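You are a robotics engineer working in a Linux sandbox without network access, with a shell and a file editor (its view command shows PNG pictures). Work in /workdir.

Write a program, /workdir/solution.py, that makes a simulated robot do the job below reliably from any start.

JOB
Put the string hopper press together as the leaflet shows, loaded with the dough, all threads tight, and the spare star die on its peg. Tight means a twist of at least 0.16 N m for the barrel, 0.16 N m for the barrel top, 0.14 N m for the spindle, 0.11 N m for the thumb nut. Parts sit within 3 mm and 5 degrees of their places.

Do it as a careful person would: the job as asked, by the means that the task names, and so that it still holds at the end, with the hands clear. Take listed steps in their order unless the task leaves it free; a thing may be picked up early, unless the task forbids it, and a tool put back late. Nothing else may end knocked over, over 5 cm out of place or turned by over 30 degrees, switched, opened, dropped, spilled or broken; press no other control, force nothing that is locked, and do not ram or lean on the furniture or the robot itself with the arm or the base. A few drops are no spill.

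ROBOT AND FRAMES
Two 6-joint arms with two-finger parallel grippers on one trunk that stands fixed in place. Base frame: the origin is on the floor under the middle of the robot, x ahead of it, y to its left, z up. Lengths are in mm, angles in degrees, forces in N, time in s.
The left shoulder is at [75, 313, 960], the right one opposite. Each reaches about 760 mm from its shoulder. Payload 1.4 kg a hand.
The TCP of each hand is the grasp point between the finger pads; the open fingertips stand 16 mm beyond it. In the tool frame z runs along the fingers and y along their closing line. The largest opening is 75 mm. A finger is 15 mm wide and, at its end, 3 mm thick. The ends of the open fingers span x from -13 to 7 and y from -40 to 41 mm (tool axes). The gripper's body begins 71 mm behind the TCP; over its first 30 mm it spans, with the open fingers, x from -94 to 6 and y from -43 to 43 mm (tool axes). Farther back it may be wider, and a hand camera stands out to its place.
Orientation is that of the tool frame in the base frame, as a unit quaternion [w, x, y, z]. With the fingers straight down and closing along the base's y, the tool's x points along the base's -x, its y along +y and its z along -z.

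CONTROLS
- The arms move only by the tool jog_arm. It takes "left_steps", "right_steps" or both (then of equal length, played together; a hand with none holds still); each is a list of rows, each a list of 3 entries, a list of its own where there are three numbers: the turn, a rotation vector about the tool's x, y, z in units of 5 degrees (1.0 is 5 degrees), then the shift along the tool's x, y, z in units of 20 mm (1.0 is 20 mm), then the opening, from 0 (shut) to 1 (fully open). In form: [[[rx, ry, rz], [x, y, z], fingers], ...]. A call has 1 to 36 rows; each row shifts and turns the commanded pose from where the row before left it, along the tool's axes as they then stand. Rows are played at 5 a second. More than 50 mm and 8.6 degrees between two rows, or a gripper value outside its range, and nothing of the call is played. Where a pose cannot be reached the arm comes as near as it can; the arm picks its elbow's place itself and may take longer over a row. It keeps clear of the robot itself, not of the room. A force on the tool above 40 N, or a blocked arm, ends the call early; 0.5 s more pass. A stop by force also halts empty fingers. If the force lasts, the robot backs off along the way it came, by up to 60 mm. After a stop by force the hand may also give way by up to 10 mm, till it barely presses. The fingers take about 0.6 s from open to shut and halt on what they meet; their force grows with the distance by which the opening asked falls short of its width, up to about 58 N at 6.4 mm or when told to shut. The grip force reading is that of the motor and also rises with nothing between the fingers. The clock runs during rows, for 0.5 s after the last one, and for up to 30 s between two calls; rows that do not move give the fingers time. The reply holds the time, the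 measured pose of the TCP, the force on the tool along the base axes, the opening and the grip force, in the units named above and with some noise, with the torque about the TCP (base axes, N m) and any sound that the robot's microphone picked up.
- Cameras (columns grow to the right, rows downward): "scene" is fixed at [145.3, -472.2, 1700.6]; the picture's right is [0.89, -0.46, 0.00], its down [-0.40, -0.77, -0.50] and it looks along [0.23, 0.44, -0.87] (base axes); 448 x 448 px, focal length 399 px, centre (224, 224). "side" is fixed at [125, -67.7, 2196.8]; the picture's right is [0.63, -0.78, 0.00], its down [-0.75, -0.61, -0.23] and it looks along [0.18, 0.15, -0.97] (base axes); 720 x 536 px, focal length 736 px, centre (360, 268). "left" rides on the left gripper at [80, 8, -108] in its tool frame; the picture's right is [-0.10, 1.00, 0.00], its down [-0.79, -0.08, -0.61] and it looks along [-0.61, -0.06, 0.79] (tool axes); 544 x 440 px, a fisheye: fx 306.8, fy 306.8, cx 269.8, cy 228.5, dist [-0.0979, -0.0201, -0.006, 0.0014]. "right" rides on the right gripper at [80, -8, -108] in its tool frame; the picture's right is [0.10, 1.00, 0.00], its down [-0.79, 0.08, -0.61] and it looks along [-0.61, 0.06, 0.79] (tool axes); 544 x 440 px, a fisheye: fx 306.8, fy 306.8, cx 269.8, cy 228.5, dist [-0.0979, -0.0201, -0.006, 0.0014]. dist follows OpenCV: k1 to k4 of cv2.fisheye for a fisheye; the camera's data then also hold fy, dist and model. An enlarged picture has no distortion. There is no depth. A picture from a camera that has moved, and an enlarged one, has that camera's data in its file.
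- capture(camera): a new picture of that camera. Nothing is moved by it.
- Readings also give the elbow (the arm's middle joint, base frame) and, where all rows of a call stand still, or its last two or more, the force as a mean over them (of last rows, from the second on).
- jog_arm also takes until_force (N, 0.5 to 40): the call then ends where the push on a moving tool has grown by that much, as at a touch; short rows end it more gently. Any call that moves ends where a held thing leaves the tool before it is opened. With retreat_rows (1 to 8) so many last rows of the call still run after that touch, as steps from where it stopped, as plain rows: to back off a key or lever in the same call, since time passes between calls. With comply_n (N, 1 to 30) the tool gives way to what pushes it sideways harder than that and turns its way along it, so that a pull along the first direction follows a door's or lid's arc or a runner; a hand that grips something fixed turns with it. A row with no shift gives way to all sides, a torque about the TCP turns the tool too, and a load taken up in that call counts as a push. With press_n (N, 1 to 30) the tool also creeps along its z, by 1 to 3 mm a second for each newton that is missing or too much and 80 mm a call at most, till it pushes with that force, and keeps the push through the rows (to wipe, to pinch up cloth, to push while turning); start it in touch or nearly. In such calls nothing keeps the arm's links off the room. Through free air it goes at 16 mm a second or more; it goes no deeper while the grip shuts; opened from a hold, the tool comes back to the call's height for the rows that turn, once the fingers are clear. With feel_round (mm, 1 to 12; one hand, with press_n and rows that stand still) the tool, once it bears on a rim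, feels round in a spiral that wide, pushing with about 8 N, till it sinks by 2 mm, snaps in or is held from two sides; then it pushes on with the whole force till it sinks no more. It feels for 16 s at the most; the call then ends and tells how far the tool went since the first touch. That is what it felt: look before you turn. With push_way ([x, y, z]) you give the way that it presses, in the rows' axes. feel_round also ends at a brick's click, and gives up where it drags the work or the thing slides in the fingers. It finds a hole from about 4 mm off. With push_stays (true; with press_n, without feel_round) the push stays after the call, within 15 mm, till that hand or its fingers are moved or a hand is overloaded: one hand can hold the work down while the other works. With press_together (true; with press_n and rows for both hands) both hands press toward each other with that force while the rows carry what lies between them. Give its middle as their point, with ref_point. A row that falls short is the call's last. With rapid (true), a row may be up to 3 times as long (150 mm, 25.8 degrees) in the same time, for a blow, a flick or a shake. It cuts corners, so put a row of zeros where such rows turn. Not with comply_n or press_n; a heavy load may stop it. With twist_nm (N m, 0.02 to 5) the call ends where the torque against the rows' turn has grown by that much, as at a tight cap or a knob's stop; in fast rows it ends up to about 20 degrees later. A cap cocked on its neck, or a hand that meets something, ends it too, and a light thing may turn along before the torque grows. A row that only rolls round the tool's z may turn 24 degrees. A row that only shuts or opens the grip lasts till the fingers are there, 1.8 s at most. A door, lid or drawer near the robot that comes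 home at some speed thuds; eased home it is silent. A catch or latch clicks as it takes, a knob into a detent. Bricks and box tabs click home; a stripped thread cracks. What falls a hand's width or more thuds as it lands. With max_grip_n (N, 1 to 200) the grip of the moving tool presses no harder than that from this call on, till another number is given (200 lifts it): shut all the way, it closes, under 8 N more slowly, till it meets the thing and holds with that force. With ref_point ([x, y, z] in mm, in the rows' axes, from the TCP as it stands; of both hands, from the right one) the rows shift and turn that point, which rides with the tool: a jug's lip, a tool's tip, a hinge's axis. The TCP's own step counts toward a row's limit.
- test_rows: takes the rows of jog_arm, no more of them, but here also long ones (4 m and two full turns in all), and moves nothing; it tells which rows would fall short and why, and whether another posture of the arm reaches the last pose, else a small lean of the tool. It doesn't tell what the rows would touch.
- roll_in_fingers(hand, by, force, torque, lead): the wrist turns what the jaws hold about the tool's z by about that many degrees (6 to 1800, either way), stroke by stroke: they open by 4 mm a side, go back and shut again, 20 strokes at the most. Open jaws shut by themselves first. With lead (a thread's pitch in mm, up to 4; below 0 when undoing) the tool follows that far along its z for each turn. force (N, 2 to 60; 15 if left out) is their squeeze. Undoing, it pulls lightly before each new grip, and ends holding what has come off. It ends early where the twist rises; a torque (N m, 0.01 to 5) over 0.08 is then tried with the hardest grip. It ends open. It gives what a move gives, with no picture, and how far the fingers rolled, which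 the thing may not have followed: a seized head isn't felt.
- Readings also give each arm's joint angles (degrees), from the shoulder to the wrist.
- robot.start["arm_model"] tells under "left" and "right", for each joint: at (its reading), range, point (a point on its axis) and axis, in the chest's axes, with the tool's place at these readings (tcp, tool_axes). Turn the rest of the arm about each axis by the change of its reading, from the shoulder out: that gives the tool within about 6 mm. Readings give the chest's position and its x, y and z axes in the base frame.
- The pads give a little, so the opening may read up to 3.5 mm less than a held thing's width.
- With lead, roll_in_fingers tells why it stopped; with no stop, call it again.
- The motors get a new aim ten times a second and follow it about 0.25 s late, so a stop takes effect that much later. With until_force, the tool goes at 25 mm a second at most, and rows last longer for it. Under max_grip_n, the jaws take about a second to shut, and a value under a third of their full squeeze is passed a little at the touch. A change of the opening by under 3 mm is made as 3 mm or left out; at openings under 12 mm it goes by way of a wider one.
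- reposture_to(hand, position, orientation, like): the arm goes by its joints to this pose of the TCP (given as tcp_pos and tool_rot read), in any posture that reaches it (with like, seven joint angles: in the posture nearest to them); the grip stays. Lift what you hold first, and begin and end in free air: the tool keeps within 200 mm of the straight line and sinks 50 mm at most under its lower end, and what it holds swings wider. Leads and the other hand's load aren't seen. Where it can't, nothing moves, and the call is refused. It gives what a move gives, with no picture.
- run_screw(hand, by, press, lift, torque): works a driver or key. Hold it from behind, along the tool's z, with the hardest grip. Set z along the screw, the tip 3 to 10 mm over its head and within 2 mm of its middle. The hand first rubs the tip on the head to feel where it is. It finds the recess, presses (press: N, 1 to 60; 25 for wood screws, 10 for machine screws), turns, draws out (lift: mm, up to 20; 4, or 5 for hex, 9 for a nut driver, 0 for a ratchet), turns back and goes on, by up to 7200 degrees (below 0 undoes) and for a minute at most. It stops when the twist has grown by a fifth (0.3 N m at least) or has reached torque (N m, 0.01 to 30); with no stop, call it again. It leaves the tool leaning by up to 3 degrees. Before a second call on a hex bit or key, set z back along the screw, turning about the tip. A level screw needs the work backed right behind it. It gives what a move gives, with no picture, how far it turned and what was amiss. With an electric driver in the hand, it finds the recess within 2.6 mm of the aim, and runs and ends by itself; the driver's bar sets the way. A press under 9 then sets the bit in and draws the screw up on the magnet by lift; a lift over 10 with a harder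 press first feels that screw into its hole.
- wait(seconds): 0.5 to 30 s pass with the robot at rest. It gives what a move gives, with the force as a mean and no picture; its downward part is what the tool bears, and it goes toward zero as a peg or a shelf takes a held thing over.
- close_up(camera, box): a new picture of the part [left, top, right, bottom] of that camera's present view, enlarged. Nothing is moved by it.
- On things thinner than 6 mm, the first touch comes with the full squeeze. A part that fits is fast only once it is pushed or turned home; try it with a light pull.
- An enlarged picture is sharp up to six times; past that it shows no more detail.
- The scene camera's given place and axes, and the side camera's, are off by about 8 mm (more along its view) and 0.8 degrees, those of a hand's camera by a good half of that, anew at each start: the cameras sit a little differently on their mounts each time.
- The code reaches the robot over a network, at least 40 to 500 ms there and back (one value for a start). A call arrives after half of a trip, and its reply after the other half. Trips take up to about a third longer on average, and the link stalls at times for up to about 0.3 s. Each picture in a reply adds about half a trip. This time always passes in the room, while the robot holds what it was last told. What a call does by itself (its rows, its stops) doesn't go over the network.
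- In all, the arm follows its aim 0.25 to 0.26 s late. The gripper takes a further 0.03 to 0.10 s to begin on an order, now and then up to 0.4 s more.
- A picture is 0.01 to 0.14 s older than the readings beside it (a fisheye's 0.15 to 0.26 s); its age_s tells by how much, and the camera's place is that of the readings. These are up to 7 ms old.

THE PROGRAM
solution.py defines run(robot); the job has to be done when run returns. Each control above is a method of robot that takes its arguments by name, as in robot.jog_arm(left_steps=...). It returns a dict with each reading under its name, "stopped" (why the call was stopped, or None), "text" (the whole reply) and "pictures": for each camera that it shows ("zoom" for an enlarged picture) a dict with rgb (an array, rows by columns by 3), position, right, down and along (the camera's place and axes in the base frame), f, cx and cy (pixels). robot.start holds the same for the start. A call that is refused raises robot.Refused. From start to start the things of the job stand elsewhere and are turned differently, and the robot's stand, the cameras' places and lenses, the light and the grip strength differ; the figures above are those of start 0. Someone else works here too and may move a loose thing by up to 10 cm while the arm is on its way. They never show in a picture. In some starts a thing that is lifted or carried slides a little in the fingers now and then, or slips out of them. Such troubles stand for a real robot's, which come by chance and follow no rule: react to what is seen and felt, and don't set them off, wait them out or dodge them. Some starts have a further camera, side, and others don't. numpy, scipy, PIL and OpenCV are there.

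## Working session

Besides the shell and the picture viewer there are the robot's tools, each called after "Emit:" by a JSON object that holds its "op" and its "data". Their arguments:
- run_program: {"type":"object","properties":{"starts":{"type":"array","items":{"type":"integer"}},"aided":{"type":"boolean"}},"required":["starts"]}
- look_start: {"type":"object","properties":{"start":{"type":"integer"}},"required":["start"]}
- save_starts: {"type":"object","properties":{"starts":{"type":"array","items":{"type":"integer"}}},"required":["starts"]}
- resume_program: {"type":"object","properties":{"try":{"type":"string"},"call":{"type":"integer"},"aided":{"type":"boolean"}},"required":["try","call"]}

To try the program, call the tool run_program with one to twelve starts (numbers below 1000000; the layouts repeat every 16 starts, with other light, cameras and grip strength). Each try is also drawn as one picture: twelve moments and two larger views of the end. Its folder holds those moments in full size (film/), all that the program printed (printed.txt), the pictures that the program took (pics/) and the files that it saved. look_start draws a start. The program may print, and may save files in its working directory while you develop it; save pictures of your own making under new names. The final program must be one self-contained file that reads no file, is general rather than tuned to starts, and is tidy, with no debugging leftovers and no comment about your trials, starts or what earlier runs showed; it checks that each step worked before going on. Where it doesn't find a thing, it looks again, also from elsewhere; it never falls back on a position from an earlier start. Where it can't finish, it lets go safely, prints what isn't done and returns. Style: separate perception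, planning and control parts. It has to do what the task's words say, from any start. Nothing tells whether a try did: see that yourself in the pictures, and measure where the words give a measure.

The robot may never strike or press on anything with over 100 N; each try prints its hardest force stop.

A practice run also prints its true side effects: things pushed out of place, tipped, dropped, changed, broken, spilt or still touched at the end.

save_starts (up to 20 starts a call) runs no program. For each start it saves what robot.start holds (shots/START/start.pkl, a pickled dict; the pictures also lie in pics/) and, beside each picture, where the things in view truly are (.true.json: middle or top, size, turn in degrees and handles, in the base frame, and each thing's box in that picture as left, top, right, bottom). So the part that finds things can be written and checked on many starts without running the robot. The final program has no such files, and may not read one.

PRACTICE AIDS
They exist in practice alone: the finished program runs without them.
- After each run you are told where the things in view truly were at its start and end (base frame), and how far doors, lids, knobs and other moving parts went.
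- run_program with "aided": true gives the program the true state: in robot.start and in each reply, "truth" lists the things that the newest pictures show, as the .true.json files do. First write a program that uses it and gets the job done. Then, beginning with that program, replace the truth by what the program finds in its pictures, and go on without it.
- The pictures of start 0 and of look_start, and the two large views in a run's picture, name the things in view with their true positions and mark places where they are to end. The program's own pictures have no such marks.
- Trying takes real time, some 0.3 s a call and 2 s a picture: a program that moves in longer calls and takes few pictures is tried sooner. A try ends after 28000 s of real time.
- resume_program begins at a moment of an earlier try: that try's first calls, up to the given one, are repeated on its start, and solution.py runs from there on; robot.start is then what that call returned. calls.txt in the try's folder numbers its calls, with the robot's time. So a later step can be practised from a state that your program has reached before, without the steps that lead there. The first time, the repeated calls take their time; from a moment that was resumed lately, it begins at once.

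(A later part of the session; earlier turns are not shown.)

```bash
cd /workdir; cat src/00_head.py src/10_geometry.py src/20_models.py src/25_chain.py
```

```text
"""Puts the string hopper press together as its leaflet shows.

Lengths are in mm, angles in degrees, forces in N. Poses are 4 x 4 matrices; a twist is a
shift followed by a rotation vector, both along the base axes.
"""

from contextlib import suppress
from copy import copy
from dataclasses import dataclass
from functools import cache, cached_property

import cv2
import numpy as np
from scipy.optimize import LinearConstraint, milp
from scipy.spatial import ConvexHull
from scipy.spatial.transform import Rotation


class Trouble(Exception):
    """A step did not work out."""


# ======================================================================
# Geometry
# ======================================================================

UP = np.array([0.0, 0.0, 1.0])


def unit(v):
    v = np.asarray(v, float)
    return v / np.maximum(np.linalg.norm(v, axis=-1, keepdims=True), 1e-12)


def norm(v):
    return float(np.linalg.norm(v))


def wrap(angle, period=360.0):
    return (angle + period / 2) % period - period / 2


def rotation(vector):
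    """Rotation matrix of a rotation vector in degrees."""
    return cv2.Rodrigues(np.radians(np.asarray(vector, float)))[0]


def rotation_vector(matrix):
    return Rotation.from_matrix(matrix[:3, :3]).as_rotvec(degrees=True)


def pose(position=(0, 0, 0), turn=(0, 0, 0)):
    """4 x 4 pose from a position and a rotation matrix or vector."""
    turn = np.asarray(turn, float)
    result = np.eye(4)
    result[:3, :3] = turn if turn.ndim == 2 else rotation(turn)
    result[:3, 3] = position
    return result


def upright(x, y, z, yaw=0.0):
    return pose((x, y, z), (0, 0, yaw))


def inverse(frame):
    return pose(-frame[:3, :3].T @ frame[:3, 3], frame[:3, :3].T)


def apply(frame, points):
    return np.asarray(points, float) @ frame[:3, :3].T + frame[:3, 3]


def shifted(frame, shift):
    return pose(frame[:3, 3] + shift, frame[:3, :3])


def turned(frame, turn, pivot):
    """The frame turned by a rotation vector (base axes) about a point."""
    matrix = rotation(turn)
    return pose(pivot + matrix @ (frame[:3, 3] - pivot), matrix @ frame[:3, :3])


def nudged(frame, twist):
    """The frame shifted by twist[:3] and turned by twist[3:] about its origin."""
    return pose(frame[:3, 3] + twist[:3], rotation(twist[3:]) @ frame[:3, :3])


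def difference(frame, reference):
    """The twist for which nudged(reference, twist) is the frame."""
    return np.r_[frame[:3, 3] - reference[:3, 3],
                 rotation_vector(frame[:3, :3] @ reference[:3, :3].T)]


def carry_twist(origin, point):
    """The matrix that turns a twist about the origin into the same motion told about the point."""
    matrix = np.eye(6)
    matrix[:3, 3:] = np.radians(np.cross(np.eye(3), point - origin)).T
    return matrix


def yaw_of(frame):
    return np.degrees(np.arctan2(frame[1, 0], frame[0, 0]))


def lean_of(frame):
    """Rotation vector that takes the vertical to the frame's z axis."""
    axis = np.cross(UP, frame[:3, 2])
    return unit(axis) * np.degrees(np.arctan2(norm(axis), frame[2, 2]))


def heading(angle):
    return np.array([np.cos(np.radians(angle)), np.sin(np.radians(angle)), 0.0])


def bearing(vector):
    return np.degrees(np.arctan2(vector[1], vector[0]))


def spaced(length, step):
    count = max(1, int(round(length / step)))
    return (np.arange(count) + 0.5) / count


class Turned:
    """A solid of revolution; its profile (r, z) runs counter-clockwise round the material."""

    def __init__(self, profile, frame=None, plain=()):
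        self.profile = np.array(profile, float)
        self.frame = np.eye(4) if frame is None else frame
        self.back = inverse(self.frame)
        self.rims = [p for i, p in enumerate(self.profile) if p[0] > 0 and i not in plain]
        self.walls = [(a, b) for a, b in zip(self.profile, np.roll(self.profile, -1, 0))
                      if a[0] + b[0] > 0]

    def edges(self, eye, step):
        """Points and tangents of the rims and of the outline as seen from the eye."""
        eye = apply(self.back, eye)
        points, tangents = [np.zeros((0, 3))], [np.zeros((0, 3))]
        for r, z in self.rims:
            angle = 2 * np.pi * spaced(2 * np.pi * r, min(step, r))
            cos, sin = np.cos(angle), np.sin(angle)
            points.append(np.c_[r * cos, r * sin, np.full_like(cos, z)])
            tangents.append(np.c_[-sin, cos, 0 * cos])
        for (r0, z0), (r1, z1) in self.walls:
            if z1 - z0 < step:
                continue
            cosine = (r0 + (r0 - r1) * (z0 - eye[2]) / (z1 - z0)) / max(norm(eye[:2]), 1e-6)
            for side in (-1, 1) if abs(cosine) < 1 else ():
                out = heading(bearing(eye) + side * np.degrees(np.arccos(cosine)))
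                a, b = out * r0 + UP * z0, out * r1 + UP * z1
                points.append(a + np.outer(spaced(norm(b - a), step), b - a))
                tangents.append(np.tile(unit(b - a), (len(points[-1]), 1)))
        return apply(self.frame, np.vstack(points)), np.vstack(tangents) @ self.frame[:3, :3].T

    def hides(self, points, eye):
        """Which of the points have this solid between them and the eye."""
        p = apply(self.back, points)
        sight = apply(self.back, eye) - p
        reach = np.linalg.norm(sight, axis=1)
        d = sight / reach[:, None]
        d[np.abs(d[:, 2]) < 1e-9, 2] = 1e-9
        hidden = np.zeros(len(p), bool)
        for (r0, z0), (r1, z1) in self.walls:
            if abs(z1 - z0) < 1e-6:
                t = (z0 - p[:, 2]) / d[:, 2]
                r = np.hypot(p[:, 0] + t * d[:, 0], p[:, 1] + t * d[:, 1])
                hidden |= (t > 0.3) & (t < reach) & (r > min(r0, r1)) & (r < max(r0, r1) - 0.01)
                continue
            slope = (r1 - r0) / (z1 - z0)
            r = r0 - 0.02 * np.sign(z1 - z0) + slope * (p[:, 2] - z0)
            a = d[:, 0] ** 2 + d[:, 1] ** 2 - (slope * d[:, 2]) ** 2 + 1e-12
            b = p[:, 0] * d[:, 0] + p[:, 1] * d[:, 1] - r * slope * d[:, 2]
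            square = b * b - a * (p[:, 0] ** 2 + p[:, 1] ** 2 - r * r)
            for sign in (-1, 1):
                t = (-b + sign * np.sqrt(np.maximum(square, 0))) / a
                z = p[:, 2] + t * d[:, 2]
                hidden |= ((square > 0) & (t > 0.3) & (t < reach)
                           & (z > min(z0, z1)) & (z < max(z0, z1)))
        return hidden

    def distance(self, points):
        """How far the points lie outside the solid (negative inside)."""
        p = apply(self.back, points)
        flat = np.c_[np.hypot(p[:, 0], p[:, 1]), p[:, 2]]
        nearest, inside = np.full(len(p), np.inf), np.zeros(len(p), bool)
        for a, b in self.walls:
            share = np.clip((flat - a) @ (b - a) / ((b - a) @ (b - a)), 0, 1)
            nearest = np.minimum(nearest, np.hypot(*(flat - a - np.outer(share, b - a)).T))
            if a[1] != b[1]:
                share = (flat[:, 1] - a[1]) / (b[1] - a[1])
                inside ^= (((flat[:, 1] >= a[1]) != (flat[:, 1] >= b[1]))
                           & (flat[:, 0] < a[0] + share * (b[0] - a[0])))
        return np.where(inside, -nearest, nearest)

    def hulls(self):
        """Corners of convex pieces whose pictures together make up the solid's picture."""
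        ring = np.array([heading(angle) for angle in range(0, 360, 15)])
        return [apply(self.frame, np.vstack([ring * r + UP * z for r, z in (a, b)]))
                for a, b in self.walls if b[1] > a[1]]


class Block:
    """The convex hull of some corners. Its edges are its outline and its sharp creases.

    seams are heights at which it goes on in another block, without an edge.
    """

    def __init__(self, corners, crease=40.0, seams=()):
        self.corners = np.array(corners, float)
        hull = ConvexHull(self.corners)
        self.planes = hull.equations
        pairs = [(f, g, np.delete(hull.simplices[f], k))
                 for f, row in enumerate(hull.neighbors) for k, g in enumerate(row) if g > f]
        pairs = [pair for pair in pairs
                 if not any((self.corners[pair[2], 2] == z).all() for z in seams)]
        self.faces = np.array([pair[:2] for pair in pairs])
        self.ends = self.corners[np.array([pair[2] for pair in pairs])]
        normals = self.planes[self.faces, :3]
        self.sharp = (normals[:, 0] * normals[:, 1]).sum(1) < np.cos(np.radians(crease))

    def edges(self, eye, step):
        facing = (self.planes @ np.r_[eye, 1] > 0)[self.faces].sum(1)
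        points, tangents = [np.zeros((0, 3))], [np.zeros((0, 3))]
        for a, b in self.ends[(facing == 1) | ((facing == 2) & self.sharp)]:
            if norm(b - a) > 0.4 * step:
                points.append(a + np.outer(spaced(norm(b - a), step), b - a))
                tangents.append(np.tile(unit(b - a), (len(points[-1]), 1)))
        return np.vstack(points), np.vstack(tangents)

    def hides(self, points, eye):
        start = points @ self.planes[:, :3].T + self.planes[:, 3] + 0.05
        rate = (eye - points) @ self.planes[:, :3].T
        t = -start / np.where(np.abs(rate) < 1e-9, 1e-9, rate)
        enter = np.where(rate < 0, t, 0).max(1)
        leave = np.where(rate >= 0, t, 1).min(1)
        return enter < leave

    def distance(self, points):
        return (points @ self.planes[:, :3].T + self.planes[:, 3]).max(1)

    def hulls(self):
        return [self.corners]


class Lines:
    """Edges that belong to no solid of their own: a closed line through some corners."""

    def __init__(self, corners):
        self.corners = np.array(corners, float)

    def edges(self, eye, step):
        pairs = list(zip(self.corners, np.roll(self.corners, -1, 0)))
        points = [a + np.outer(spaced(norm(b - a), step), b - a) for a, b in pairs]
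        tangents = [np.tile(unit(b - a), (len(p), 1)) for (a, b), p in zip(pairs, points)]
        return np.vstack(points), np.vstack(tangents)

    def hides(self, points, eye):
        return np.zeros(len(points), bool)

    def distance(self, points):
        return np.full(len(points), np.inf)

    def hulls(self):
        return []


class Group:
    """Shapes that stand together at some pose. Those of a blank group show no edges."""

    def __init__(self, shapes, frame=None, blank=False):
        self.shapes, self.blank = shapes, blank
        self.pose = np.eye(4) if frame is None else frame.copy()

    @property
    def position(self):
        return self.pose[:3, 3]

    def edges(self, eye, step):
        eye = apply(inverse(self.pose), eye)
        parts = [(np.zeros((0, 3)),) * 2]
        parts += [shape.edges(eye, step) for shape in self.shapes if not self.blank]
        points, tangents = map(np.vstack, zip(*parts))
        return apply(self.pose, points), tangents @ self.pose[:3, :3].T

    def hides(self, points, eye):
        back = inverse(self.pose)
        points, eye = apply(back, points), apply(back, eye)
        hidden = np.zeros(len(points), bool)
        for shape in self.shapes:
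            if not hidden.all():
                hidden[~hidden] = shape.hides(points[~hidden], eye)
        return hidden

    def distance(self, points):
        points = apply(inverse(self.pose), points)
        return np.min([np.full(len(points), np.inf),
                       *(shape.distance(points) for shape in self.shapes)], 0)

    def hulls(self):
        return [apply(self.pose, hull) for shape in self.shapes for hull in shape.hulls()]


def disc(radius, low, high):
    return Turned([(0, low), (radius, low), (radius, high), (0, high)])


def rod(a, b, radius):
    a, b = np.array(a, float), np.array(b, float)
    z = unit(b - a)
    x = unit(np.cross(z, [0.3, 1.0, 0.1]))
    profile = [(0, 0), (radius, 0), (radius, norm(b - a)), (0, norm(b - a))]
    return Turned(profile, pose(a, np.c_[x, np.cross(z, x), z]), plain=(1, 2))


def slab(x, y, z, length, width, radius, pieces=6):
    """Corners of a level rectangle with rounded corners."""
    corners = []
    for quarter, (sx, sy) in enumerate(((1, 1), (-1, 1), (-1, -1), (1, -1))):
        centre = np.array([x + sx * (length / 2 - radius), y + sy * (width / 2 - radius), z])
        angles = np.linspace(0, 90, pieces + 1) if radius else [0]
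        corners += [centre + radius * heading(90 * quarter + a) for a in angles]
    return corners


def box(x, y, z):
    """The block between these ranges along the three axes."""
    return Block([(a, b, c) for a in x for b in y for c in z])


# ======================================================================
# The kit and the hand. Each part has its own frame, with z up from its underside.
# ======================================================================

FULL_GAP = 75.0
PLATE = (-25.0, 183.6, 135.6, 30.0)     # middle along x, length, width, corner radius
PEG_X = -89.1                           # the stand's frame lies on the axis of its ring
RING_WIDTH, RING_TOP = 54.0, 82.0
TRAY_FLOOR = 4.0
SQUARE_MOUTH = 241.5                    # the handle's height when it meets the spindle's square


@dataclass
class Grip:
    """How the fingers hold a part."""

    width: float                # the part's width there,
    height: float               # the height of the fingertips on it,
    leeway: float = 2.0         # and how far that may be off
    squeeze: float = 40.0
    bite: float = 9.0           # how much less than the width the fingers are asked for
    floor: float = 0.0          # the height of what lies under the fingertips

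    @property
    def opening(self):
        return min(self.width + 22, FULL_GAP)

    def height_at(self, tilt):
        """The fingertips' height with the hand tilted, so that their low corners stay clear."""
        return max(self.height, self.floor + 1 + 6 * np.sin(np.radians(tilt)))


@dataclass(eq=False)
class Kind:
    """What is known of a part beforehand."""

    name: str
    shapes: list
    colours: tuple              # the colour classes that it shows
    height: float
    radius: float
    grip: Grip                  # for carrying it
    twirl: Grip = None          # for turning it down its thread
    tilt: float = 10.0          # the tilt of the hand that suits it best
    weight: float = 0.0
    period: float = 0.0         # the turn after which it looks the same; 0 if it is round
    rest: float = TRAY_FLOOR    # the height over the table at which it waits
    holder: tuple = ()          # shapes that stay behind when it is taken
    patch: tuple = ()           # the shapes that show its colour, if not all do
    pierced: bool = None        # whether the middle of its top is a hole, if that tells it apart
    seat: tuple = (0, 0, 0)     # its place in the stand's frame
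    mouth: float = 0.0          # the height of its underside when it first meets the press,
    play: float = 0.8           # how far aside it may be there,
    release: float = 0.0        # and the height at which it is let go or its thread begins
    rocking: float = 3.5        # how far it may lean in its seat
    pitch: float = 0.0
    tight: float = 0.0          # the twist in N m that it needs


def stand_shapes():
    x, length, width, corner = PLATE
    levels = ((2.0, 1.4), (3.4, 0.0), (10.3, 0.0), (11.7, 1.4))
    plate = [c for z, cut in levels
             for c in slab(x, 0, z, length - 2 * cut, width - 2 * cut, corner - cut)]
    shapes = [
        Block(plate, crease=60),
        Turned([(20.4, 61), (36.03, 61), (36.03, 70), (27.02, 70), (27.02, 81.15), (26.4, 82),
                (24.8, 82), (24.1, 81.3), (24.1, 79), (20.4, 79), (20.4, 70)], plain=(5, 7)),
        Turned([(0, 11.7), (13, 11.7), (13, 19.8), (2.7, 19.8), (2.7, 27.8), (1.45, 29.9),
                (0, 29.9)], pose((PEG_X, 0, 0)))]
    for out in map(heading, (0, 120, 240)):
        shapes += [rod(out * 55.85 + UP * 18, out * 54.4 + UP * 38, 4.2),
                   rod(out * 52.6 + UP * 46, out * 38.7 + UP * 60, 4.2),
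                   Turned([(0, 11.7), (7.9, 11.7), (5.95, 16.7), (0, 16.7)], pose(out * 56.1))]
    return shapes


def handle_shapes():
    shapes = [box((-11, 11), (-10.8, 10.8), (0, 7.7)), Lines(slab(0, 0, 7.7, 9.9, 9.9, 0))]
    rounding = [(3.9 * (1 - np.sin(a)), 3.9 * (1 - np.cos(a))) for a in np.radians((0, 30, 60, 90))]
    for side in (-1, 1):
        wood = [c for rise, cut in rounding for z in (rise, 15 - rise)
                for c in slab(41 * side, 0, z, 42 - 2 * cut, 17.8 - 2 * cut, 3.9 - cut, 3)]
        shapes += [Block(wood, crease=89), box((11 * side, 20 * side), (-7, 7), (1.2, 6.7))]
    return shapes


STAND = Kind(
    "stand", stand_shapes(), ("red", "brass"), RING_TOP, 130, Grip(RING_WIDTH, 76.5, squeeze=50),
    period=360, rest=0)
STAR_DIE = Kind(
    "star die", [disc(23.5, 0, 3)], ("pale",), 3, 23.5, Grip(47, -2.5, 1.5, 20, floor=-10),
    weight=0.3, rest=14, pierced=True, seat=(PEG_X, 0, 19.8), mouth=29.9, release=21)
BRASS_DIE = Kind(
    "brass die", [disc(23.5, 0.45, 2.55)], ("brass",), 3, 23.5, Grip(47, -1.3, 1, 20, floor=-10),
    tilt=0, weight=0.3, rest=14, seat=(0, 0, 79), mouth=82, release=82, rocking=1.8)
BARREL = Kind(
    "barrel",
    [Turned([(27.5, 0), (30.55, 0), (30.55, 15.1), (26.5, 18.4), (26.5, 80.8), (25.2, 82),
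             (22.45, 82), (22.45, 12), (27.5, 12)], plain=(5,))],
    ("brass",), 82, 31, Grip(53.2, 52, 4), Grip(53.2, 52, 4),
    weight=3.3, seat=(0, 0, 70), mouth=82, release=76, pitch=2, tight=0.16)
DOUGH = Kind(
    "dough",
    [Turned([(0, 0), (18.7, 0), (20.7, 2), (20.7, 51), (18.7, 54), (0, 54)], plain=(1, 3))],
    ("pale",), 54, 20.7, Grip(41.4, 41, 3.5, squeeze=1.8, bite=41.4),
    weight=0.8, pierced=False, seat=(0, 0, 82), mouth=152, release=115)
PISTON = Kind(
    "piston",
    [Turned([(0, 0), (20.1, 0), (21.5, 1.4), (21.5, 8), (8, 8), (8, 24), (0, 24)], plain=(1,))],
    ("pale",), 24, 21.5, Grip(16, 13, 2.5, 30, floor=8),
    weight=0.5, pierced=False, seat=(0, 0, 136), mouth=152, release=138)
TOP = Kind(
    "barrel top",
    [Turned([(27, 0), (30, 0), (30, 20), (26, 24), (11, 24), (11, 36), (6.5, 36), (5.3, 34.8),
             (5.3, 10), (27, 10)], plain=(7, 8, 9))],
    ("brass",), 36, 30, Grip(22, 27, 1.5, 45, floor=24.5), Grip(60, 7, 2.5),
    weight=1.8, seat=(0, 0, 142), mouth=152, release=148, pitch=2, tight=0.16)
SPINDLE = Kind(
    "spindle",
    [Turned([(0, 0), (3.7, 0), (4.95, 1.3), (4.95, 60), (11.95, 60), (11.95, 72), (2.92, 72),
             (2.92, 89), (2, 90.3), (0, 90.3)], plain=(1, 3, 6, 7)),
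     Block([*slab(0, 0, 72, 8.56, 8.56, 0.6, 1), *slab(0, 0, 78.9, 8.56, 8.56, 0.6, 1),
            *slab(0, 0, 79.5, 7.36, 7.36, 0)], crease=30)],
    ("pale",), 90, 12, Grip(24, 60), Grip(24, 60, squeeze=55),
    weight=0.8, period=90, holder=(Turned([(6.2, 0), (11, 0), (11, 22), (6.2, 22)]),),
    patch=(Turned([(0, 60), (12, 60), (12, 72), (4, 72), (3, 90), (0, 90)]),),
    seat=(0, 0, 162), mouth=178, play=1.4, release=174, pitch=3, tight=0.14)
HANDLE = Kind(
    "cross handle", handle_shapes(), ("wood", "pale"), 15, 63, Grip(21.6, 2, 1.2),
    weight=0.6, period=180, seat=(0, 0, 234), mouth=252.3, release=235.5)
NUT = Kind(
    "thumb nut", [Turned([(0, 0), (11, 0), (11, 20), (6, 24), (0, 24)])],
    ("brass",), 24, 11, Grip(22, 14, 1.5, 45), Grip(22, 13, 1.5, 60),
    weight=0.5, seat=(0, 0, 242), mouth=252.3, release=248, pitch=1, tight=0.11)
PARTS = (STAR_DIE, BRASS_DIE, BARREL, DOUGH, PISTON, TOP, SPINDLE, HANDLE, NUT)


@cache
def held_shapes(kind, gap):
    """A part's shapes between fingers that close along its y. The dough gives in the grip."""
    if kind is not DOUGH:
        return kind.shapes
    ring = np.array([heading(angle) for angle in np.arange(0, 360, 7.5)]) * (1, gap / kind.grip.width, 0)
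    return [Block(np.vstack([ring * r + UP * z for r, z in kind.shapes[0].profile if r]), crease=30)]


FINGERTIP = np.array([0.6, 0.0, 16.0])      # the middle between the fingers' ends, in tool axes
FINGER_FRONT = 6.55
# Cuts through a finger: z, back edge inside and outside, thickness in front and at the back.
FINGER_CUTS = ((16.0, -5.3, -5.3, 2.96, 2.96), (-10.65, -28.1, -28.1, 7.14, 7.04),
               (-32.0, -42.7, -48.7, 15.6, 14.65), (-50.0, -96.0, -96.0, 23.0, 18.0),
               (-60.0, -96.0, -96.0, 23.0, 18.0))
# Balls (x, y, z, radius) round the gripper's body, its camera and the wrist.
HAND_BALLS = np.array([(x, y, -80, 22) for x in (-80, -45, -10) for y in (-42, -14, 14, 42)]
                      + [(88, y, -120, 26) for y in (-12, 12)] + [(45, 0, -135, 28)]
                      + [(-44, 0, z, 48) for z in (-130, -170, -210, -240)], float)


def finger_cut(index, gap, side):
    z, inner_back, outer_back, front, back = FINGER_CUTS[index]
    y = gap / 2 + 0.0246 * (FINGERTIP[2] - z)
    return np.array([(FINGER_FRONT, side * y, z), (inner_back, side * y, z),
                     (outer_back, side * (y + back), z), (FINGER_FRONT, side * (y + front), z)])


def hand_shapes(gap):
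    """The gripper as its camera sees it; only the fingers' ends are modelled closely."""
    seams = [cut[0] for cut in FINGER_CUTS[1:]]
    pieces = [[Block(np.vstack([finger_cut(i, gap, side), finger_cut(i + 1, gap, side)]), 170, seams)
               for side in (-1, 1)] for i in range(len(FINGER_CUTS) - 1)]
    body = box((-100, 12), (-66, 66), (-200, -56))
    return [*pieces[0], *pieces[1], Group([*pieces[2], *pieces[3], body], blank=True)]


@cache
def hand_balls(gap):
    """Balls (x, y, z, radius) that cover the hand's surface, in tool axes."""
    points = []
    for side in (-1, 1):
        for i, rows in enumerate((6, 3, 3)):
            for share in np.arange(rows + (i == 2)) / rows:
                cut = (1 - share) * finger_cut(i, gap, side) + share * finger_cut(i + 1, gap, side)
                for a, b in (cut[:2], cut[2:]):
                    points += list(np.linspace(a, b, 2 + int(norm(a - b) / 9)))
    return np.vstack([np.c_[points, np.zeros(len(points))], HAND_BALLS])


class Chain:
    """One arm's joints, as its readings tell them."""

    def __init__(self, model, chest):
        self.used = [i for i, (low, high) in enumerate(model["range"]) if high > low]
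        self.zero = np.array(model["at"], float)[self.used]
        self.low, self.high = np.array(model["range"], float)[self.used].T
        self.points = apply(chest, model["point"])[self.used]
        self.axes = unit(np.array(model["axis"], float)[self.used]) @ chest[:3, :3].T
        axes = Rotation.from_matrix(np.array(model["tool_axes"], float).T).as_matrix()
        self.tool = chest @ pose(model["tcp"], axes)

    def forward(self, joints):
        """The tool's pose, its twist for a degree of each joint, and the joints' places."""
        turn, shift, points, axes = np.eye(3), np.zeros(3), [], []
        for point, axis, change in zip(self.points, self.axes, joints - self.zero):
            points.append(turn @ point + shift)
            axes.append(turn @ axis)
            turn = turn @ rotation(axis * change)
            shift = points[-1] - turn @ point
        tool, points, axes = pose(shift, turn) @ self.tool, np.array(points), np.array(axes)
        rates = np.c_[np.radians(np.cross(axes, tool[:3, 3] - points)), axes].T
        return tool, rates, points


def solve_joints(forward, target, joints, low=-np.inf, high=np.inf):
    """Joint angles within the limits that bring the tool to the target, or None."""
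    weights, last = np.array([1, 1, 1, 4, 4, 4.0]), np.inf
    for _ in range(30):
        tool, rates = forward(joints)[:2]
        miss, rates = difference(target, tool) * weights, rates * weights[:, None]
        if norm(miss) < 0.03:
            return joints
        if abs(last - norm(miss)) < 0.003 * norm(miss):
            break
        change = np.linalg.solve(rates.T @ rates + 0.02 * np.eye(6), rates.T @ miss)
        change *= min(1.0, 30 / max(np.abs(change).max(), 1e-9))
        joints, last = np.clip(joints + change, low, high), norm(miss)
    return None
```

```bash
cd /workdir; cat src/40_plan.py
```

```text
# ======================================================================
# Planning: postures, grasps and paths
# ======================================================================

STRAIGHT_ELBOW = 20.0
TILTS = range(0, 50, 5)
TRAVEL_ROOM = 30.0
LONGEST_STROKE = 150.0
RISE = 15.0         # how far over its mouth a part is brought before it is lined up


def hand_pose(tip, yaw, tilt):
    """The tool's pose with the fingertips at a point, tilted from down toward the bearing yaw."""
    axes = rotation((0, 0, yaw)) @ rotation((0, 180 - tilt, 0))
    return pose(tip - axes @ FINGERTIP, axes)


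def hand_yaw(tool):
    return bearing(tool[:3, 1]) - 90


def hand_tilt(tool):
    return np.degrees(np.arctan2(tool[:3, 2] @ heading(hand_yaw(tool)), -tool[2, 2]))


def outward(arm, point):
    return bearing(point - arm.foot)


def reach(arm, tool, near=None, margin=3.0):
    """Joint angles for a pose of the tool that keep a margin to the limits, or None."""
    low, high = arm.chain.low + margin, arm.chain.high - margin
    low[2] = max(low[2], STRAIGHT_ELBOW + 2 * margin)
    if near is None:
        swing = np.sign(arm.chain.axes[0, 2]) * outward(arm, tool[:3, 3])
        near = np.array([swing, 35, 85, 50, 90, 0.0])
    return solve_joints(arm.forward, tool, near, low, high)


def clearance(world, arm, joints, gap, without=None, tips=True):
    """The least room between the arm with its load and the things on the table."""
    tool, _, places, _ = arm.forward(joints)
    balls = hand_balls(5 * round(gap / 5))
    balls = balls if tips else balls[balls[:, 2] < 4]
    points = np.vstack([apply(tool, balls[:, :3]), np.linspace(places[2], places[4], 5)])
    radii = np.r_[balls[:, 3], [45] * 5]
    if arm.held and tips:
        corners = np.vstack(Group(arm.held.shapes, tool @ arm.hold).hulls())[::2]
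        points, radii = np.vstack([points, corners]), np.r_[radii, np.zeros(len(corners))]
    room = min((points[:, 2] - radii).min() - world.table - TRAY_FLOOR, 60)
    for body in world.obstacles(without):
        near = np.linalg.norm(points[:, :2] - body.position[:2], axis=1) - radii < 130 + room
        if near.any():
            room = min(room, (body.distance(points[near]) - radii[near]).min())
    return room


def straight_path(arm, goal, step=15.0):
    """Joint angles that take the hand to a pose along a straight line."""
    start, joints, path = arm.tool, arm.joints, []
    twist = difference(goal, start)
    count = 1 + int(max(norm(twist[:3]) / step, norm(twist[3:]) / 8))
    for share in np.arange(1, count + 1) / count:
        joints = reach(arm, nudged(start, share * twist), joints, margin=0.5)
        if joints is None:
            raise Trouble("a pose is out of reach")
        path.append(joints)
    return path


def raised(arm, joints, height):
    """The posture with the hand lifted to a height, and drawn in if it must be."""
    tool = arm.forward(joints)[0]
    inward = -heading(outward(arm, tool[:3, 3]))
    for drawn in range(0, 200, 20):
        lifted = shifted(tool, UP * max(height - tool[2, 3], 0) + inward * drawn)
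        posture = reach(arm, lifted, joints)
        if posture is not None:
            return posture
    return joints


def free_path(world, arm, goal):
    """Joint angles that lead to the goal posture over the things on the table.

    Near its two ends, which may lie close to something, the path needs less room.
    """
    gap = max(arm.gap, arm.asked_gap)
    ends = np.array([arm.forward(joints)[0][:3, 3] for joints in (arm.joints, goal)])
    rooms = np.array([clearance(world, arm, joints, gap) - 2 for joints in (arm.joints, goal)])

    def spare_room(joints):
        aside = np.linalg.norm(arm.forward(joints)[0][:2, 3] - ends[:, :2], axis=1)
        return clearance(world, arm, joints, gap) - min(TRAVEL_ROOM, *(rooms + 0.6 * aside))

    best = (-np.inf, [goal])
    for height in np.r_[0, np.arange(ends[:, 2].min() + 25, world.table + 380, 25)]:
        path = [raised(arm, arm.joints, height), raised(arm, goal, height), goal] if height else [goal]
        spare = np.inf
        for a, b in zip([arm.joints, *path], path):
            for joints in np.linspace(a, b, 3 + int(np.abs(b - a).max() / 2.5))[1:-1]:
                if spare > best[0]:
                    spare = min(spare, spare_room(joints))
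        if spare >= 0:
            return path
        best = max(best, (spare, path), key=lambda item: item[0])
    if best[0] < 12 - TRAVEL_ROOM:
        raise Trouble("there is no free way for the arm")
    return best[1]


def vantage(world, arm, point, distance, turn=0.0, tilt=10.0, roll=0.0, below=10.0):
    """A posture in which the camera sees a point from a distance, clear of the fingertips."""
    eye = arm.mount[:3, 3]
    sight = rotation((0, below, 0)) @ unit(FINGERTIP - eye)
    for more in range(0, 45, 5):
        for share in (1.0, 0.6):
            tool = hand_pose(np.zeros(3), outward(arm, point) + turn * share, tilt + more)
            tool = tool @ pose(turn=(roll * share, 0, 0))
            tool = shifted(tool, point - apply(tool, eye + sight * distance))
            joints = reach(arm, tool, margin=5)
            if joints is not None and clearance(world, arm, joints, FULL_GAP) > 40:
                return joints
    return None


def rate_posture(world, arm, tip, yaw, tilt, gap, rise, without=None):
    """What it costs to work at a point with this hand pose, coming from rise mm above."""
    joints = reach(arm, hand_pose(tip, yaw, tilt), margin=6)
    if joints is None or reach(arm, hand_pose(tip + UP * rise, yaw, tilt), joints, 4) is None:
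        return np.inf
    room = clearance(world, arm, joints, gap, without, tips=False)
    return np.inf if room < 3 else 1.5 * max(14 - room, 0)


def best_yaw(world, arm, tip, yaws, *posture):
    """The cheapest of some bearings (cost, yaw) for the hand, its posture's cost included."""
    best = (np.inf, None)
    for cost, yaw in sorted(yaws):
        if cost < best[0]:
            best = min(best, (cost + rate_posture(world, arm, tip, yaw, *posture), yaw),
                       key=lambda item: item[0])
    return best


def rate_yaws(arm, point, yaws=None):
    """These bearings, or all, each with a cost for turning the hand from straight out."""
    straight = outward(arm, point)
    yaws = straight + np.arange(-105, 106, 15) if yaws is None else yaws
    return [(0.08 * abs(wrap(yaw - straight)), yaw) for yaw in yaws]


def open_gap(kind):
    return min(kind.width + 22, FULL_GAP)


def grip_height(kind, tilt):
    """How high on a part the fingertips go; their low corners must keep off the tray."""
    return max(kind.grip, TRAY_FLOOR - kind.rest + 1 + 6 * np.sin(np.radians(tilt)))


def pick_yaws(world, arm, kind):
    """The bearings at which the hand may take a part."""
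    frame = world.loose[kind]
    yaws = yaw_of(frame) + np.array([0, 180]) if kind is HANDLE else None
    return rate_yaws(arm, frame[:3, 3], yaws)


def plan_seating(world, arm, kind, tilt, shunned=()):
    """The cost and the bearing of the hand for bringing a part to its seat."""
    tip = apply(world.stand, (*kind.seat[:2], kind.release + grip_height(kind, tilt)))
    if kind is HANDLE:
        yaws = rate_yaws(arm, tip, yaw_of(world.stand @ world.fitted[SPINDLE]) + np.arange(0, 360, 90))
    elif kind.pitch:
        # The hand comes wound back, with as long a first stroke before it as it can have.
        yaws = [(0.12 * (60 - back), outward(arm, tip) + back) for back in range(60, 10, -10)]
    else:
        yaws = rate_yaws(arm, tip)
    yaws = [(cost + 10 * sum(abs(wrap(yaw - other)) < 10 for other in shunned), yaw)
            for cost, yaw in yaws]
    return best_yaw(world, arm, tip, yaws, tilt, kind.width + 8, RISE + kind.mouth - kind.release)


def plan_grasp(world, arms, kind):
    """The arm, its tilt and its bearing for taking a part so that it can bring it to its seat."""
    best = (np.inf,)
    for arm in sorted(arms, key=lambda arm: norm(arm.foot - world.loose[kind][:3, 3])):
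        far = 0.05 * norm((arm.foot - world.loose[kind][:3, 3])[:2])
        for tilt in sorted(TILTS, key=lambda tilt: abs(tilt - kind.tilt)):
            cost = far + 0.4 * abs(tilt - kind.tilt)
            if cost < best[0]:
                cost += plan_seating(world, arm, kind, tilt)[0]
            if cost < best[0]:
                tip = apply(world.loose[kind], UP * grip_height(kind, tilt))
                more, yaw = best_yaw(world, arm, tip, pick_yaws(world, arm, kind), tilt,
                                     open_gap(kind), hover_height(kind), kind)
                best = min(best, (cost + more, arm, tilt, yaw), key=lambda item: item[0])
    if best[0] == np.inf:
        raise Trouble(f"the {kind.name} cannot be reached")
    return best[1:]


def hover_height(kind):
    """How far over its grip the hand waits before it comes down on a part."""
    return max(kind.height - kind.grip + 15, 28)


def carrying_pose(arm, point, yaw):
    """The tool's pose that holds its part upright on a point, with the hand at a bearing."""
    tool = turned(arm.tool, -lean_of(arm.tool @ arm.hold), point)
    tool = turned(tool, UP * (yaw - hand_yaw(tool)), point)
    return shifted(tool, point - (tool @ arm.hold)[:3, 3])


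def stroke_range(world, arm, tool):
    """How far the hand can turn either way about the press's axis from this pose."""
    axis, limits = world.stand[:3, 3], []
    straight = wrap(outward(arm, axis) - hand_yaw(tool))
    for step in (-5, 5):
        angle, joints = straight, reach(arm, turned(tool, UP * straight, axis))
        while joints is not None and abs(angle - straight) < LONGEST_STROKE:
            joints = reach(arm, turned(tool, UP * (angle + step), axis), joints, 9)
            angle += step * (joints is not None)
        limits.append(angle)
    return limits


def plan_strokes(world, arm, tip, wanted):
    """The least tilt at which the hand can turn this far about a point, and its two end bearings.

    The less it is tilted, the truer the reading of the twist.
    """
    plans, straight = [], outward(arm, tip)
    for tilt in range(10, 50, 5):
        low, high = stroke_range(world, arm, hand_pose(tip, straight, tilt))
        plans.append((min(high - low, wanted) - 1.5 * tilt, tilt, straight + low, straight + high))
    _, tilt, low, high = max(plans)
    if high - low < 20:
        raise Trouble("the thread is out of reach")
    return tilt, low, high


def plan_drag(world, arms):
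    """The shift over the bare table that brings the stand nearest to both arms."""
    x, length, width, corner = PLATE
    rim = np.array(slab(x, 0, 0, length, width, corner, 3))
    rim = apply(world.stand, np.vstack([np.linspace(a, b, 1 + int(norm(b - a) / 10), endpoint=False)
                                        for a, b in zip(rim, np.roll(rim, -1, 0))]))[:, :2]
    cells = np.c_[world.cells.reshape(-1, 2), np.full(world.bare.size, world.table + 6)]
    under = (world.press().distance(cells) < 14).reshape(world.bare.shape)
    bare = cv2.morphologyEx((world.bare | under).astype(np.uint8), cv2.MORPH_CLOSE, np.ones((2, 2)))
    room = cv2.distanceTransform(bare, cv2.DIST_L2, 5) * world.CELL

    def room_at(shift):
        places = (rim + shift - world.cells[0, 0]) / world.CELL
        return pick_pixels(room, places[:, ::-1]).min()

    def cost(shift):
        ring = world.stand[:2, 3] + shift
        far = {side: norm(ring - arm.foot[:2]) for side, arm in arms.items()}
        return max(far["right"], far["left"] - 40, 400) + 0.05 * norm(shift)

    shifts = [np.array([dx, dy], float) for dx in range(-260, 1, 10) for dy in range(-120, 121, 10)]
    for shift in sorted(shifts, key=cost):
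        if cost(shift) > cost(np.zeros(2)) - 15:
            break
        if all(room_at(shift * share) >= 8 + 10 * min(2 * share, 1) for share in np.linspace(1, 0.1, 10)):
            return np.r_[shift, 0]
    return None
```

```bash
cd /workdir; cat src/50_arm.py
```

```text
# ======================================================================
# Control: one arm with its hand and camera
# ======================================================================

ROW_SHIFT, ROW_TURN, MOST_ROWS = 48.0, 8.4, 36
# The joints trail their orders: by their friction (degrees), and by their load (N m a degree).
FRICTION = np.array([0.3, 0.75, 0.6, 0.45, 0.4, 0.38])
STIFFNESS = np.array([1.4, 1.4, 1.4, 0.175, 0.175, 0.175])
SHOULDER, WRIST, ROLL = 1, [3, 4], 5


def tool_reading(reply, side):
    w, x, y, z = reply[f"{side}_tool_rot"]
    return pose(reply[f"{side}_tcp_pos"], Rotation.from_quat((x, y, z, w)).as_matrix())


class Arm:
    """Drives an arm by joint angles as they read, and knows where that puts its hand."""

    def __init__(self, robot, side, reckoner):
        self.robot, self.side, self.reckoner = robot, side, reckoner
        self.chain = reckoner.chains[side]
        self.lens = robot.start["pictures"][side]
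        self.mount = inverse(tool_reading(robot.start, side)) @ camera_pose(self.lens)
        self.joints = self.read_joints(robot.start)
        self.order = self.joints.copy()
        self.gap = self.asked_gap = min(robot.start[f"{side}_finger_gap"], FULL_GAP)
        self.play, self.twist = np.zeros(6), 0.0
        self.held = None                        # the part in the hand
        self.first_hold = self.hold = None      # its pose in tool axes, as taken and as last seen

    # Where the hand is

    def read_joints(self, reply):
        rough = np.array(reply[f"{self.side}_joint angles"], float)[self.chain.used]
        fine = solve_joints(self.chain.forward, tool_reading(reply, self.side), rough)
        return rough if fine is None else fine

    def forward(self, joints):
        return self.reckoner.forward(self.side, joints, self.play)

    @property
    def tool(self):
        return self.forward(self.joints)[0]

    @property
    def foot(self):
        return self.chain.points[0]

    def load(self):
        """The held part where it is now."""
        return Group(held_shapes(self.held, round(self.gap, 1)), self.tool @ self.hold)

    def lead(self, joints, force=(0, 0, 0)):
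        """How far the orders must lead the joints to bear the held part and to exert a force."""
        levers = np.degrees(self.chain.forward(joints)[1][:3]) / 1000
        return (force + UP * (self.held.weight if self.held else 0.0)) @ levers / STIFFNESS

    @property
    def ease(self):
        """The orders under which the joints stay where they are, with no strain."""
        return self.joints + self.lead(self.joints)

    # Its camera

    def place_view(self, view):
        view.pose = self.tool @ self.mount
        view.screens = [Group(hand_shapes(self.gap), self.tool)]
        if self.held:
            view.screens.append(self.load())
        return view

    def look(self, points=None):
        """The camera's whole picture, or an enlarged one that shows these points."""
        if points is not None:
            lens = View(self.lens, self.tool @ self.mount)
            pixels = np.clip(lens.project(points), 0, (lens.width, lens.height))
            half = max(np.ptp(pixels, axis=0).max() / 2, 45)
            middle = (pixels.min(0) + pixels.max(0)) / 2
            if half < 150 and norm(middle - lens.centre) + half < 270:
                corners = np.clip([middle - half, middle + half], 0, (lens.width, lens.height))
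                reply = self.robot.close_up(camera=self.side, box=[int(c) for c in corners.ravel()])
                return self.place_view(View(reply["pictures"]["zoom"]))
        return self.place_view(View(self.robot.capture(camera=self.side)["pictures"][self.side]))

    # Its motions

    def rows_for(self, orders):
        rows, last, now = [], self.order, self.chain.forward(self.order)[0]
        for order in orders:
            step = difference(self.chain.forward(order)[0], now)
            count = 1 + int(max(norm(step[:3]) / ROW_SHIFT, norm(step[3:]) / ROW_TURN))
            for between in np.linspace(last, order, count + 1)[1:]:
                then = self.chain.forward(between)[0]
                step, now = inverse(now) @ then, then
                rows.append((between, [(rotation_vector(step) / 5).tolist(),
                                       (step[:3, 3] / 20).tolist(), self.asked_gap / FULL_GAP]))
            last = order
        return rows

    def send(self, orders, rest=2, **options):
        """Plays joint orders, a row each, and then rests. Returns why it was stopped, if so."""
        orders = np.clip([*orders, *[orders[-1]] * rest], self.chain.low + 3, self.chain.high - 3)
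        rows = self.rows_for(orders)
        while rows:
            batch, rows = rows[:MOST_ROWS], rows[MOST_ROWS:]
            reply = self.robot.jog_arm(**{f"{self.side}_steps": [row for _, row in batch]}, **options)
            self.order = batch[-1][0]
            self.note(reply)
            if reply["stopped"] or "out of reach" in reply["text"]:
                self.renew_order()
                return reply["stopped"] or "out of reach"
        return None

    def renew_order(self):
        """After a stop the robot's aim is known only roughly; this sets it to where the arm is."""
        self.order, order = self.joints.copy(), self.ease
        tool = self.chain.forward(order)[0]
        x, y, z, w = Rotation.from_matrix(tool[:3, :3]).as_quat()
        like = np.zeros(7)
        like[self.chain.used] = order
        with suppress(self.robot.Refused):
            reply = self.robot.reposture_to(hand=self.side, position=tool[:3, 3].tolist(),
                                            orientation=[w, x, y, z], like=like.tolist())
            self.order = order
            self.note(reply)

    def note(self, reply):
        before, self.joints = self.joints, self.read_joints(reply)
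        self.gap = reply[f"{self.side}_finger_gap"]
        self.twist = reply[f"{self.side}_moment"][2]
        moved = self.joints - before
        pull = np.tanh((self.order - self.ease) / 0.15)
        self.play += (pull - self.play) * ramp(np.abs(moved), 0.1, 0.4)
        self.reckoner.note_motion(self.side, np.abs(moved).max())

    def follow(self, path, speed=35.0, turning=7.0, **options):
        """Goes through these joint angles, leading the joints by what friction holds back.

        speed and turning are the most for one row.
        """
        path = np.array([self.joints, *path])
        tools = [self.chain.forward(joints)[0] for joints in path]
        steps = np.array([difference(b, a) for a, b in zip(tools, tools[1:])])
        lengths = np.maximum(np.linalg.norm(steps[:, :3], axis=1) / speed,
                             np.linalg.norm(steps[:, 3:], axis=1) / turning) + 1e-6
        ends = np.r_[0, np.cumsum(lengths)]
        count = int(ends[-1]) + 3
        pace = np.minimum(np.minimum(np.arange(count) + 1, count - np.arange(count)), 3)
        marks = np.cumsum(pace) / pace.sum() * ends[-1]
        legs = np.diff(path, axis=0)[np.clip(np.searchsorted(ends, marks) - 1, 0, len(steps) - 1)]
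        ways = np.tanh(legs / 0.4)
        stations = np.array([np.interp(marks, ends, column) for column in path.T]).T
        leads = np.array([self.lead(joints) for joints in stations])
        return self.send(stations + leads + FRICTION * ways, **options)

    def pull(self, path, force):
        """Drags what is gripped through these joint angles; force is a first guess of the drag.

        Ends early if the thing begins to creep out of the fingers.
        """
        strain = self.lead(self.joints, force) + FRICTION * np.tanh((path[0] - self.joints) / 0.4)
        widest = self.gap
        for joints in path:
            stopped = self.send(np.linspace(self.order, joints + strain, 3)[1:], rest=1)
            widest = max(widest, self.gap)
            if stopped or self.gap < widest - 0.9:
                break
            strain = strain + 0.6 * (joints - self.joints)
        self.send(np.linspace(self.order, self.ease, 4)[1:])

    def relax(self):
        """Takes the strain off the joints, so that they stay where they are."""
        self.send([self.ease], rest=0)

    def miss(self, goal, tip):
        """The twist that brings a point of the hand (tool axes) to where the tool's goal puts it."""
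        tool = self.tool
        return carry_twist(tool[:3, 3], apply(tool, tip)) @ difference(goal, tool)

    def rates(self, tip):
        """The twist of a point of the hand (tool axes) for a degree of each joint."""
        tool, rates = self.forward(self.joints)[:2]
        return carry_twist(tool[:3, 3], apply(tool, tip)) @ rates

    def settle(self, goal, tip, across=0.5, height=1.5, lean=1.5, rounds=12):
        """Brings a point of the hand to its goal in small steps, by as few joints as will do.

        A joint that sticks is led further each time. Tells if the goal was reached.
        """
        extra, last = np.zeros(6), np.ones(6)
        for _ in range(rounds):
            miss, rates, change = self.miss(goal, tip), self.rates(tip), np.zeros(6)
            if norm(miss[:2]) > 5 + across or abs(miss[2]) > 4 + height or norm(miss[3:]) > lean:
                change = np.linalg.solve(rates, miss)
            elif abs(miss[2]) > height:
                change[[SHOULDER, *WRIST]] = np.linalg.solve(rates[:3, [SHOULDER, *WRIST]], miss[:3])
            elif norm(miss[:2]) > across:
                change[WRIST] = np.linalg.solve(rates[:2, WRIST], miss[:2])
            else:
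                return True
            way = np.sign(change) * (np.abs(change) > 0.15 * min(across, 1))
            extra, before = extra * (way == last), self.joints
            order = self.ease + change * np.abs(way) + way * (0.7 * FRICTION + extra)
            self.send([np.where((way == 0) & (last == 0), self.order, order)], rest=1)
            extra = (extra + np.maximum(0.3 * FRICTION, 0.15)) * (np.abs(self.joints - before) < 0.5 * np.abs(change))
            last = way
        return False

    def sinking(self, tip):
        """How a point of the hand moves for a millimetre's descent by the shoulder alone, and
        the degrees which that takes."""
        way = self.rates(tip)[:3, SHOULDER]
        return way / -way[2], 1 / -way[2]

    def sink(self, depth):
        """Lowers the hand by the shoulder alone: the other joints stick, so it stays in line."""
        turn = depth * self.sinking(FINGERTIP)[1]
        first, last = self.ease, self.ease
        last[SHOULDER] += turn + np.sign(turn) * FRICTION[SHOULDER]
        return self.send(np.linspace(first, last, 2 + int(norm(last - first) / 0.25)))

    def swing(self, tools, push=0.0, **options):
        """Goes through poses that lie a row apart, bearing down with a force."""
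        path = [self.joints]
        for tool in tools:
            path.append(reach(self, tool, path[-1], margin=0.5))
            if path[-1] is None:
                raise Trouble("a pose is out of reach")
        ways = np.tanh(np.diff(path[1:], axis=0) / 0.4)
        return self.send([joints + self.lead(joints, -UP * push) + FRICTION * way
                          for joints, way in zip(path[2:], ways)], **options)

    def set_gap(self, gap, squeeze=None):
        self.asked_gap = float(np.clip(gap, 0, FULL_GAP))
        self.send([self.order], **({"max_grip_n": squeeze} if squeeze else {}))

    def grip(self, kind):
        """Closes the fingers on a part. Tells if they feel it."""
        self.set_gap(kind.width - kind.bite, kind.squeeze)
        return self.feels(kind)

    def feels(self, kind):
        return self.asked_gap + 2 < self.gap < kind.width + 2.5
```

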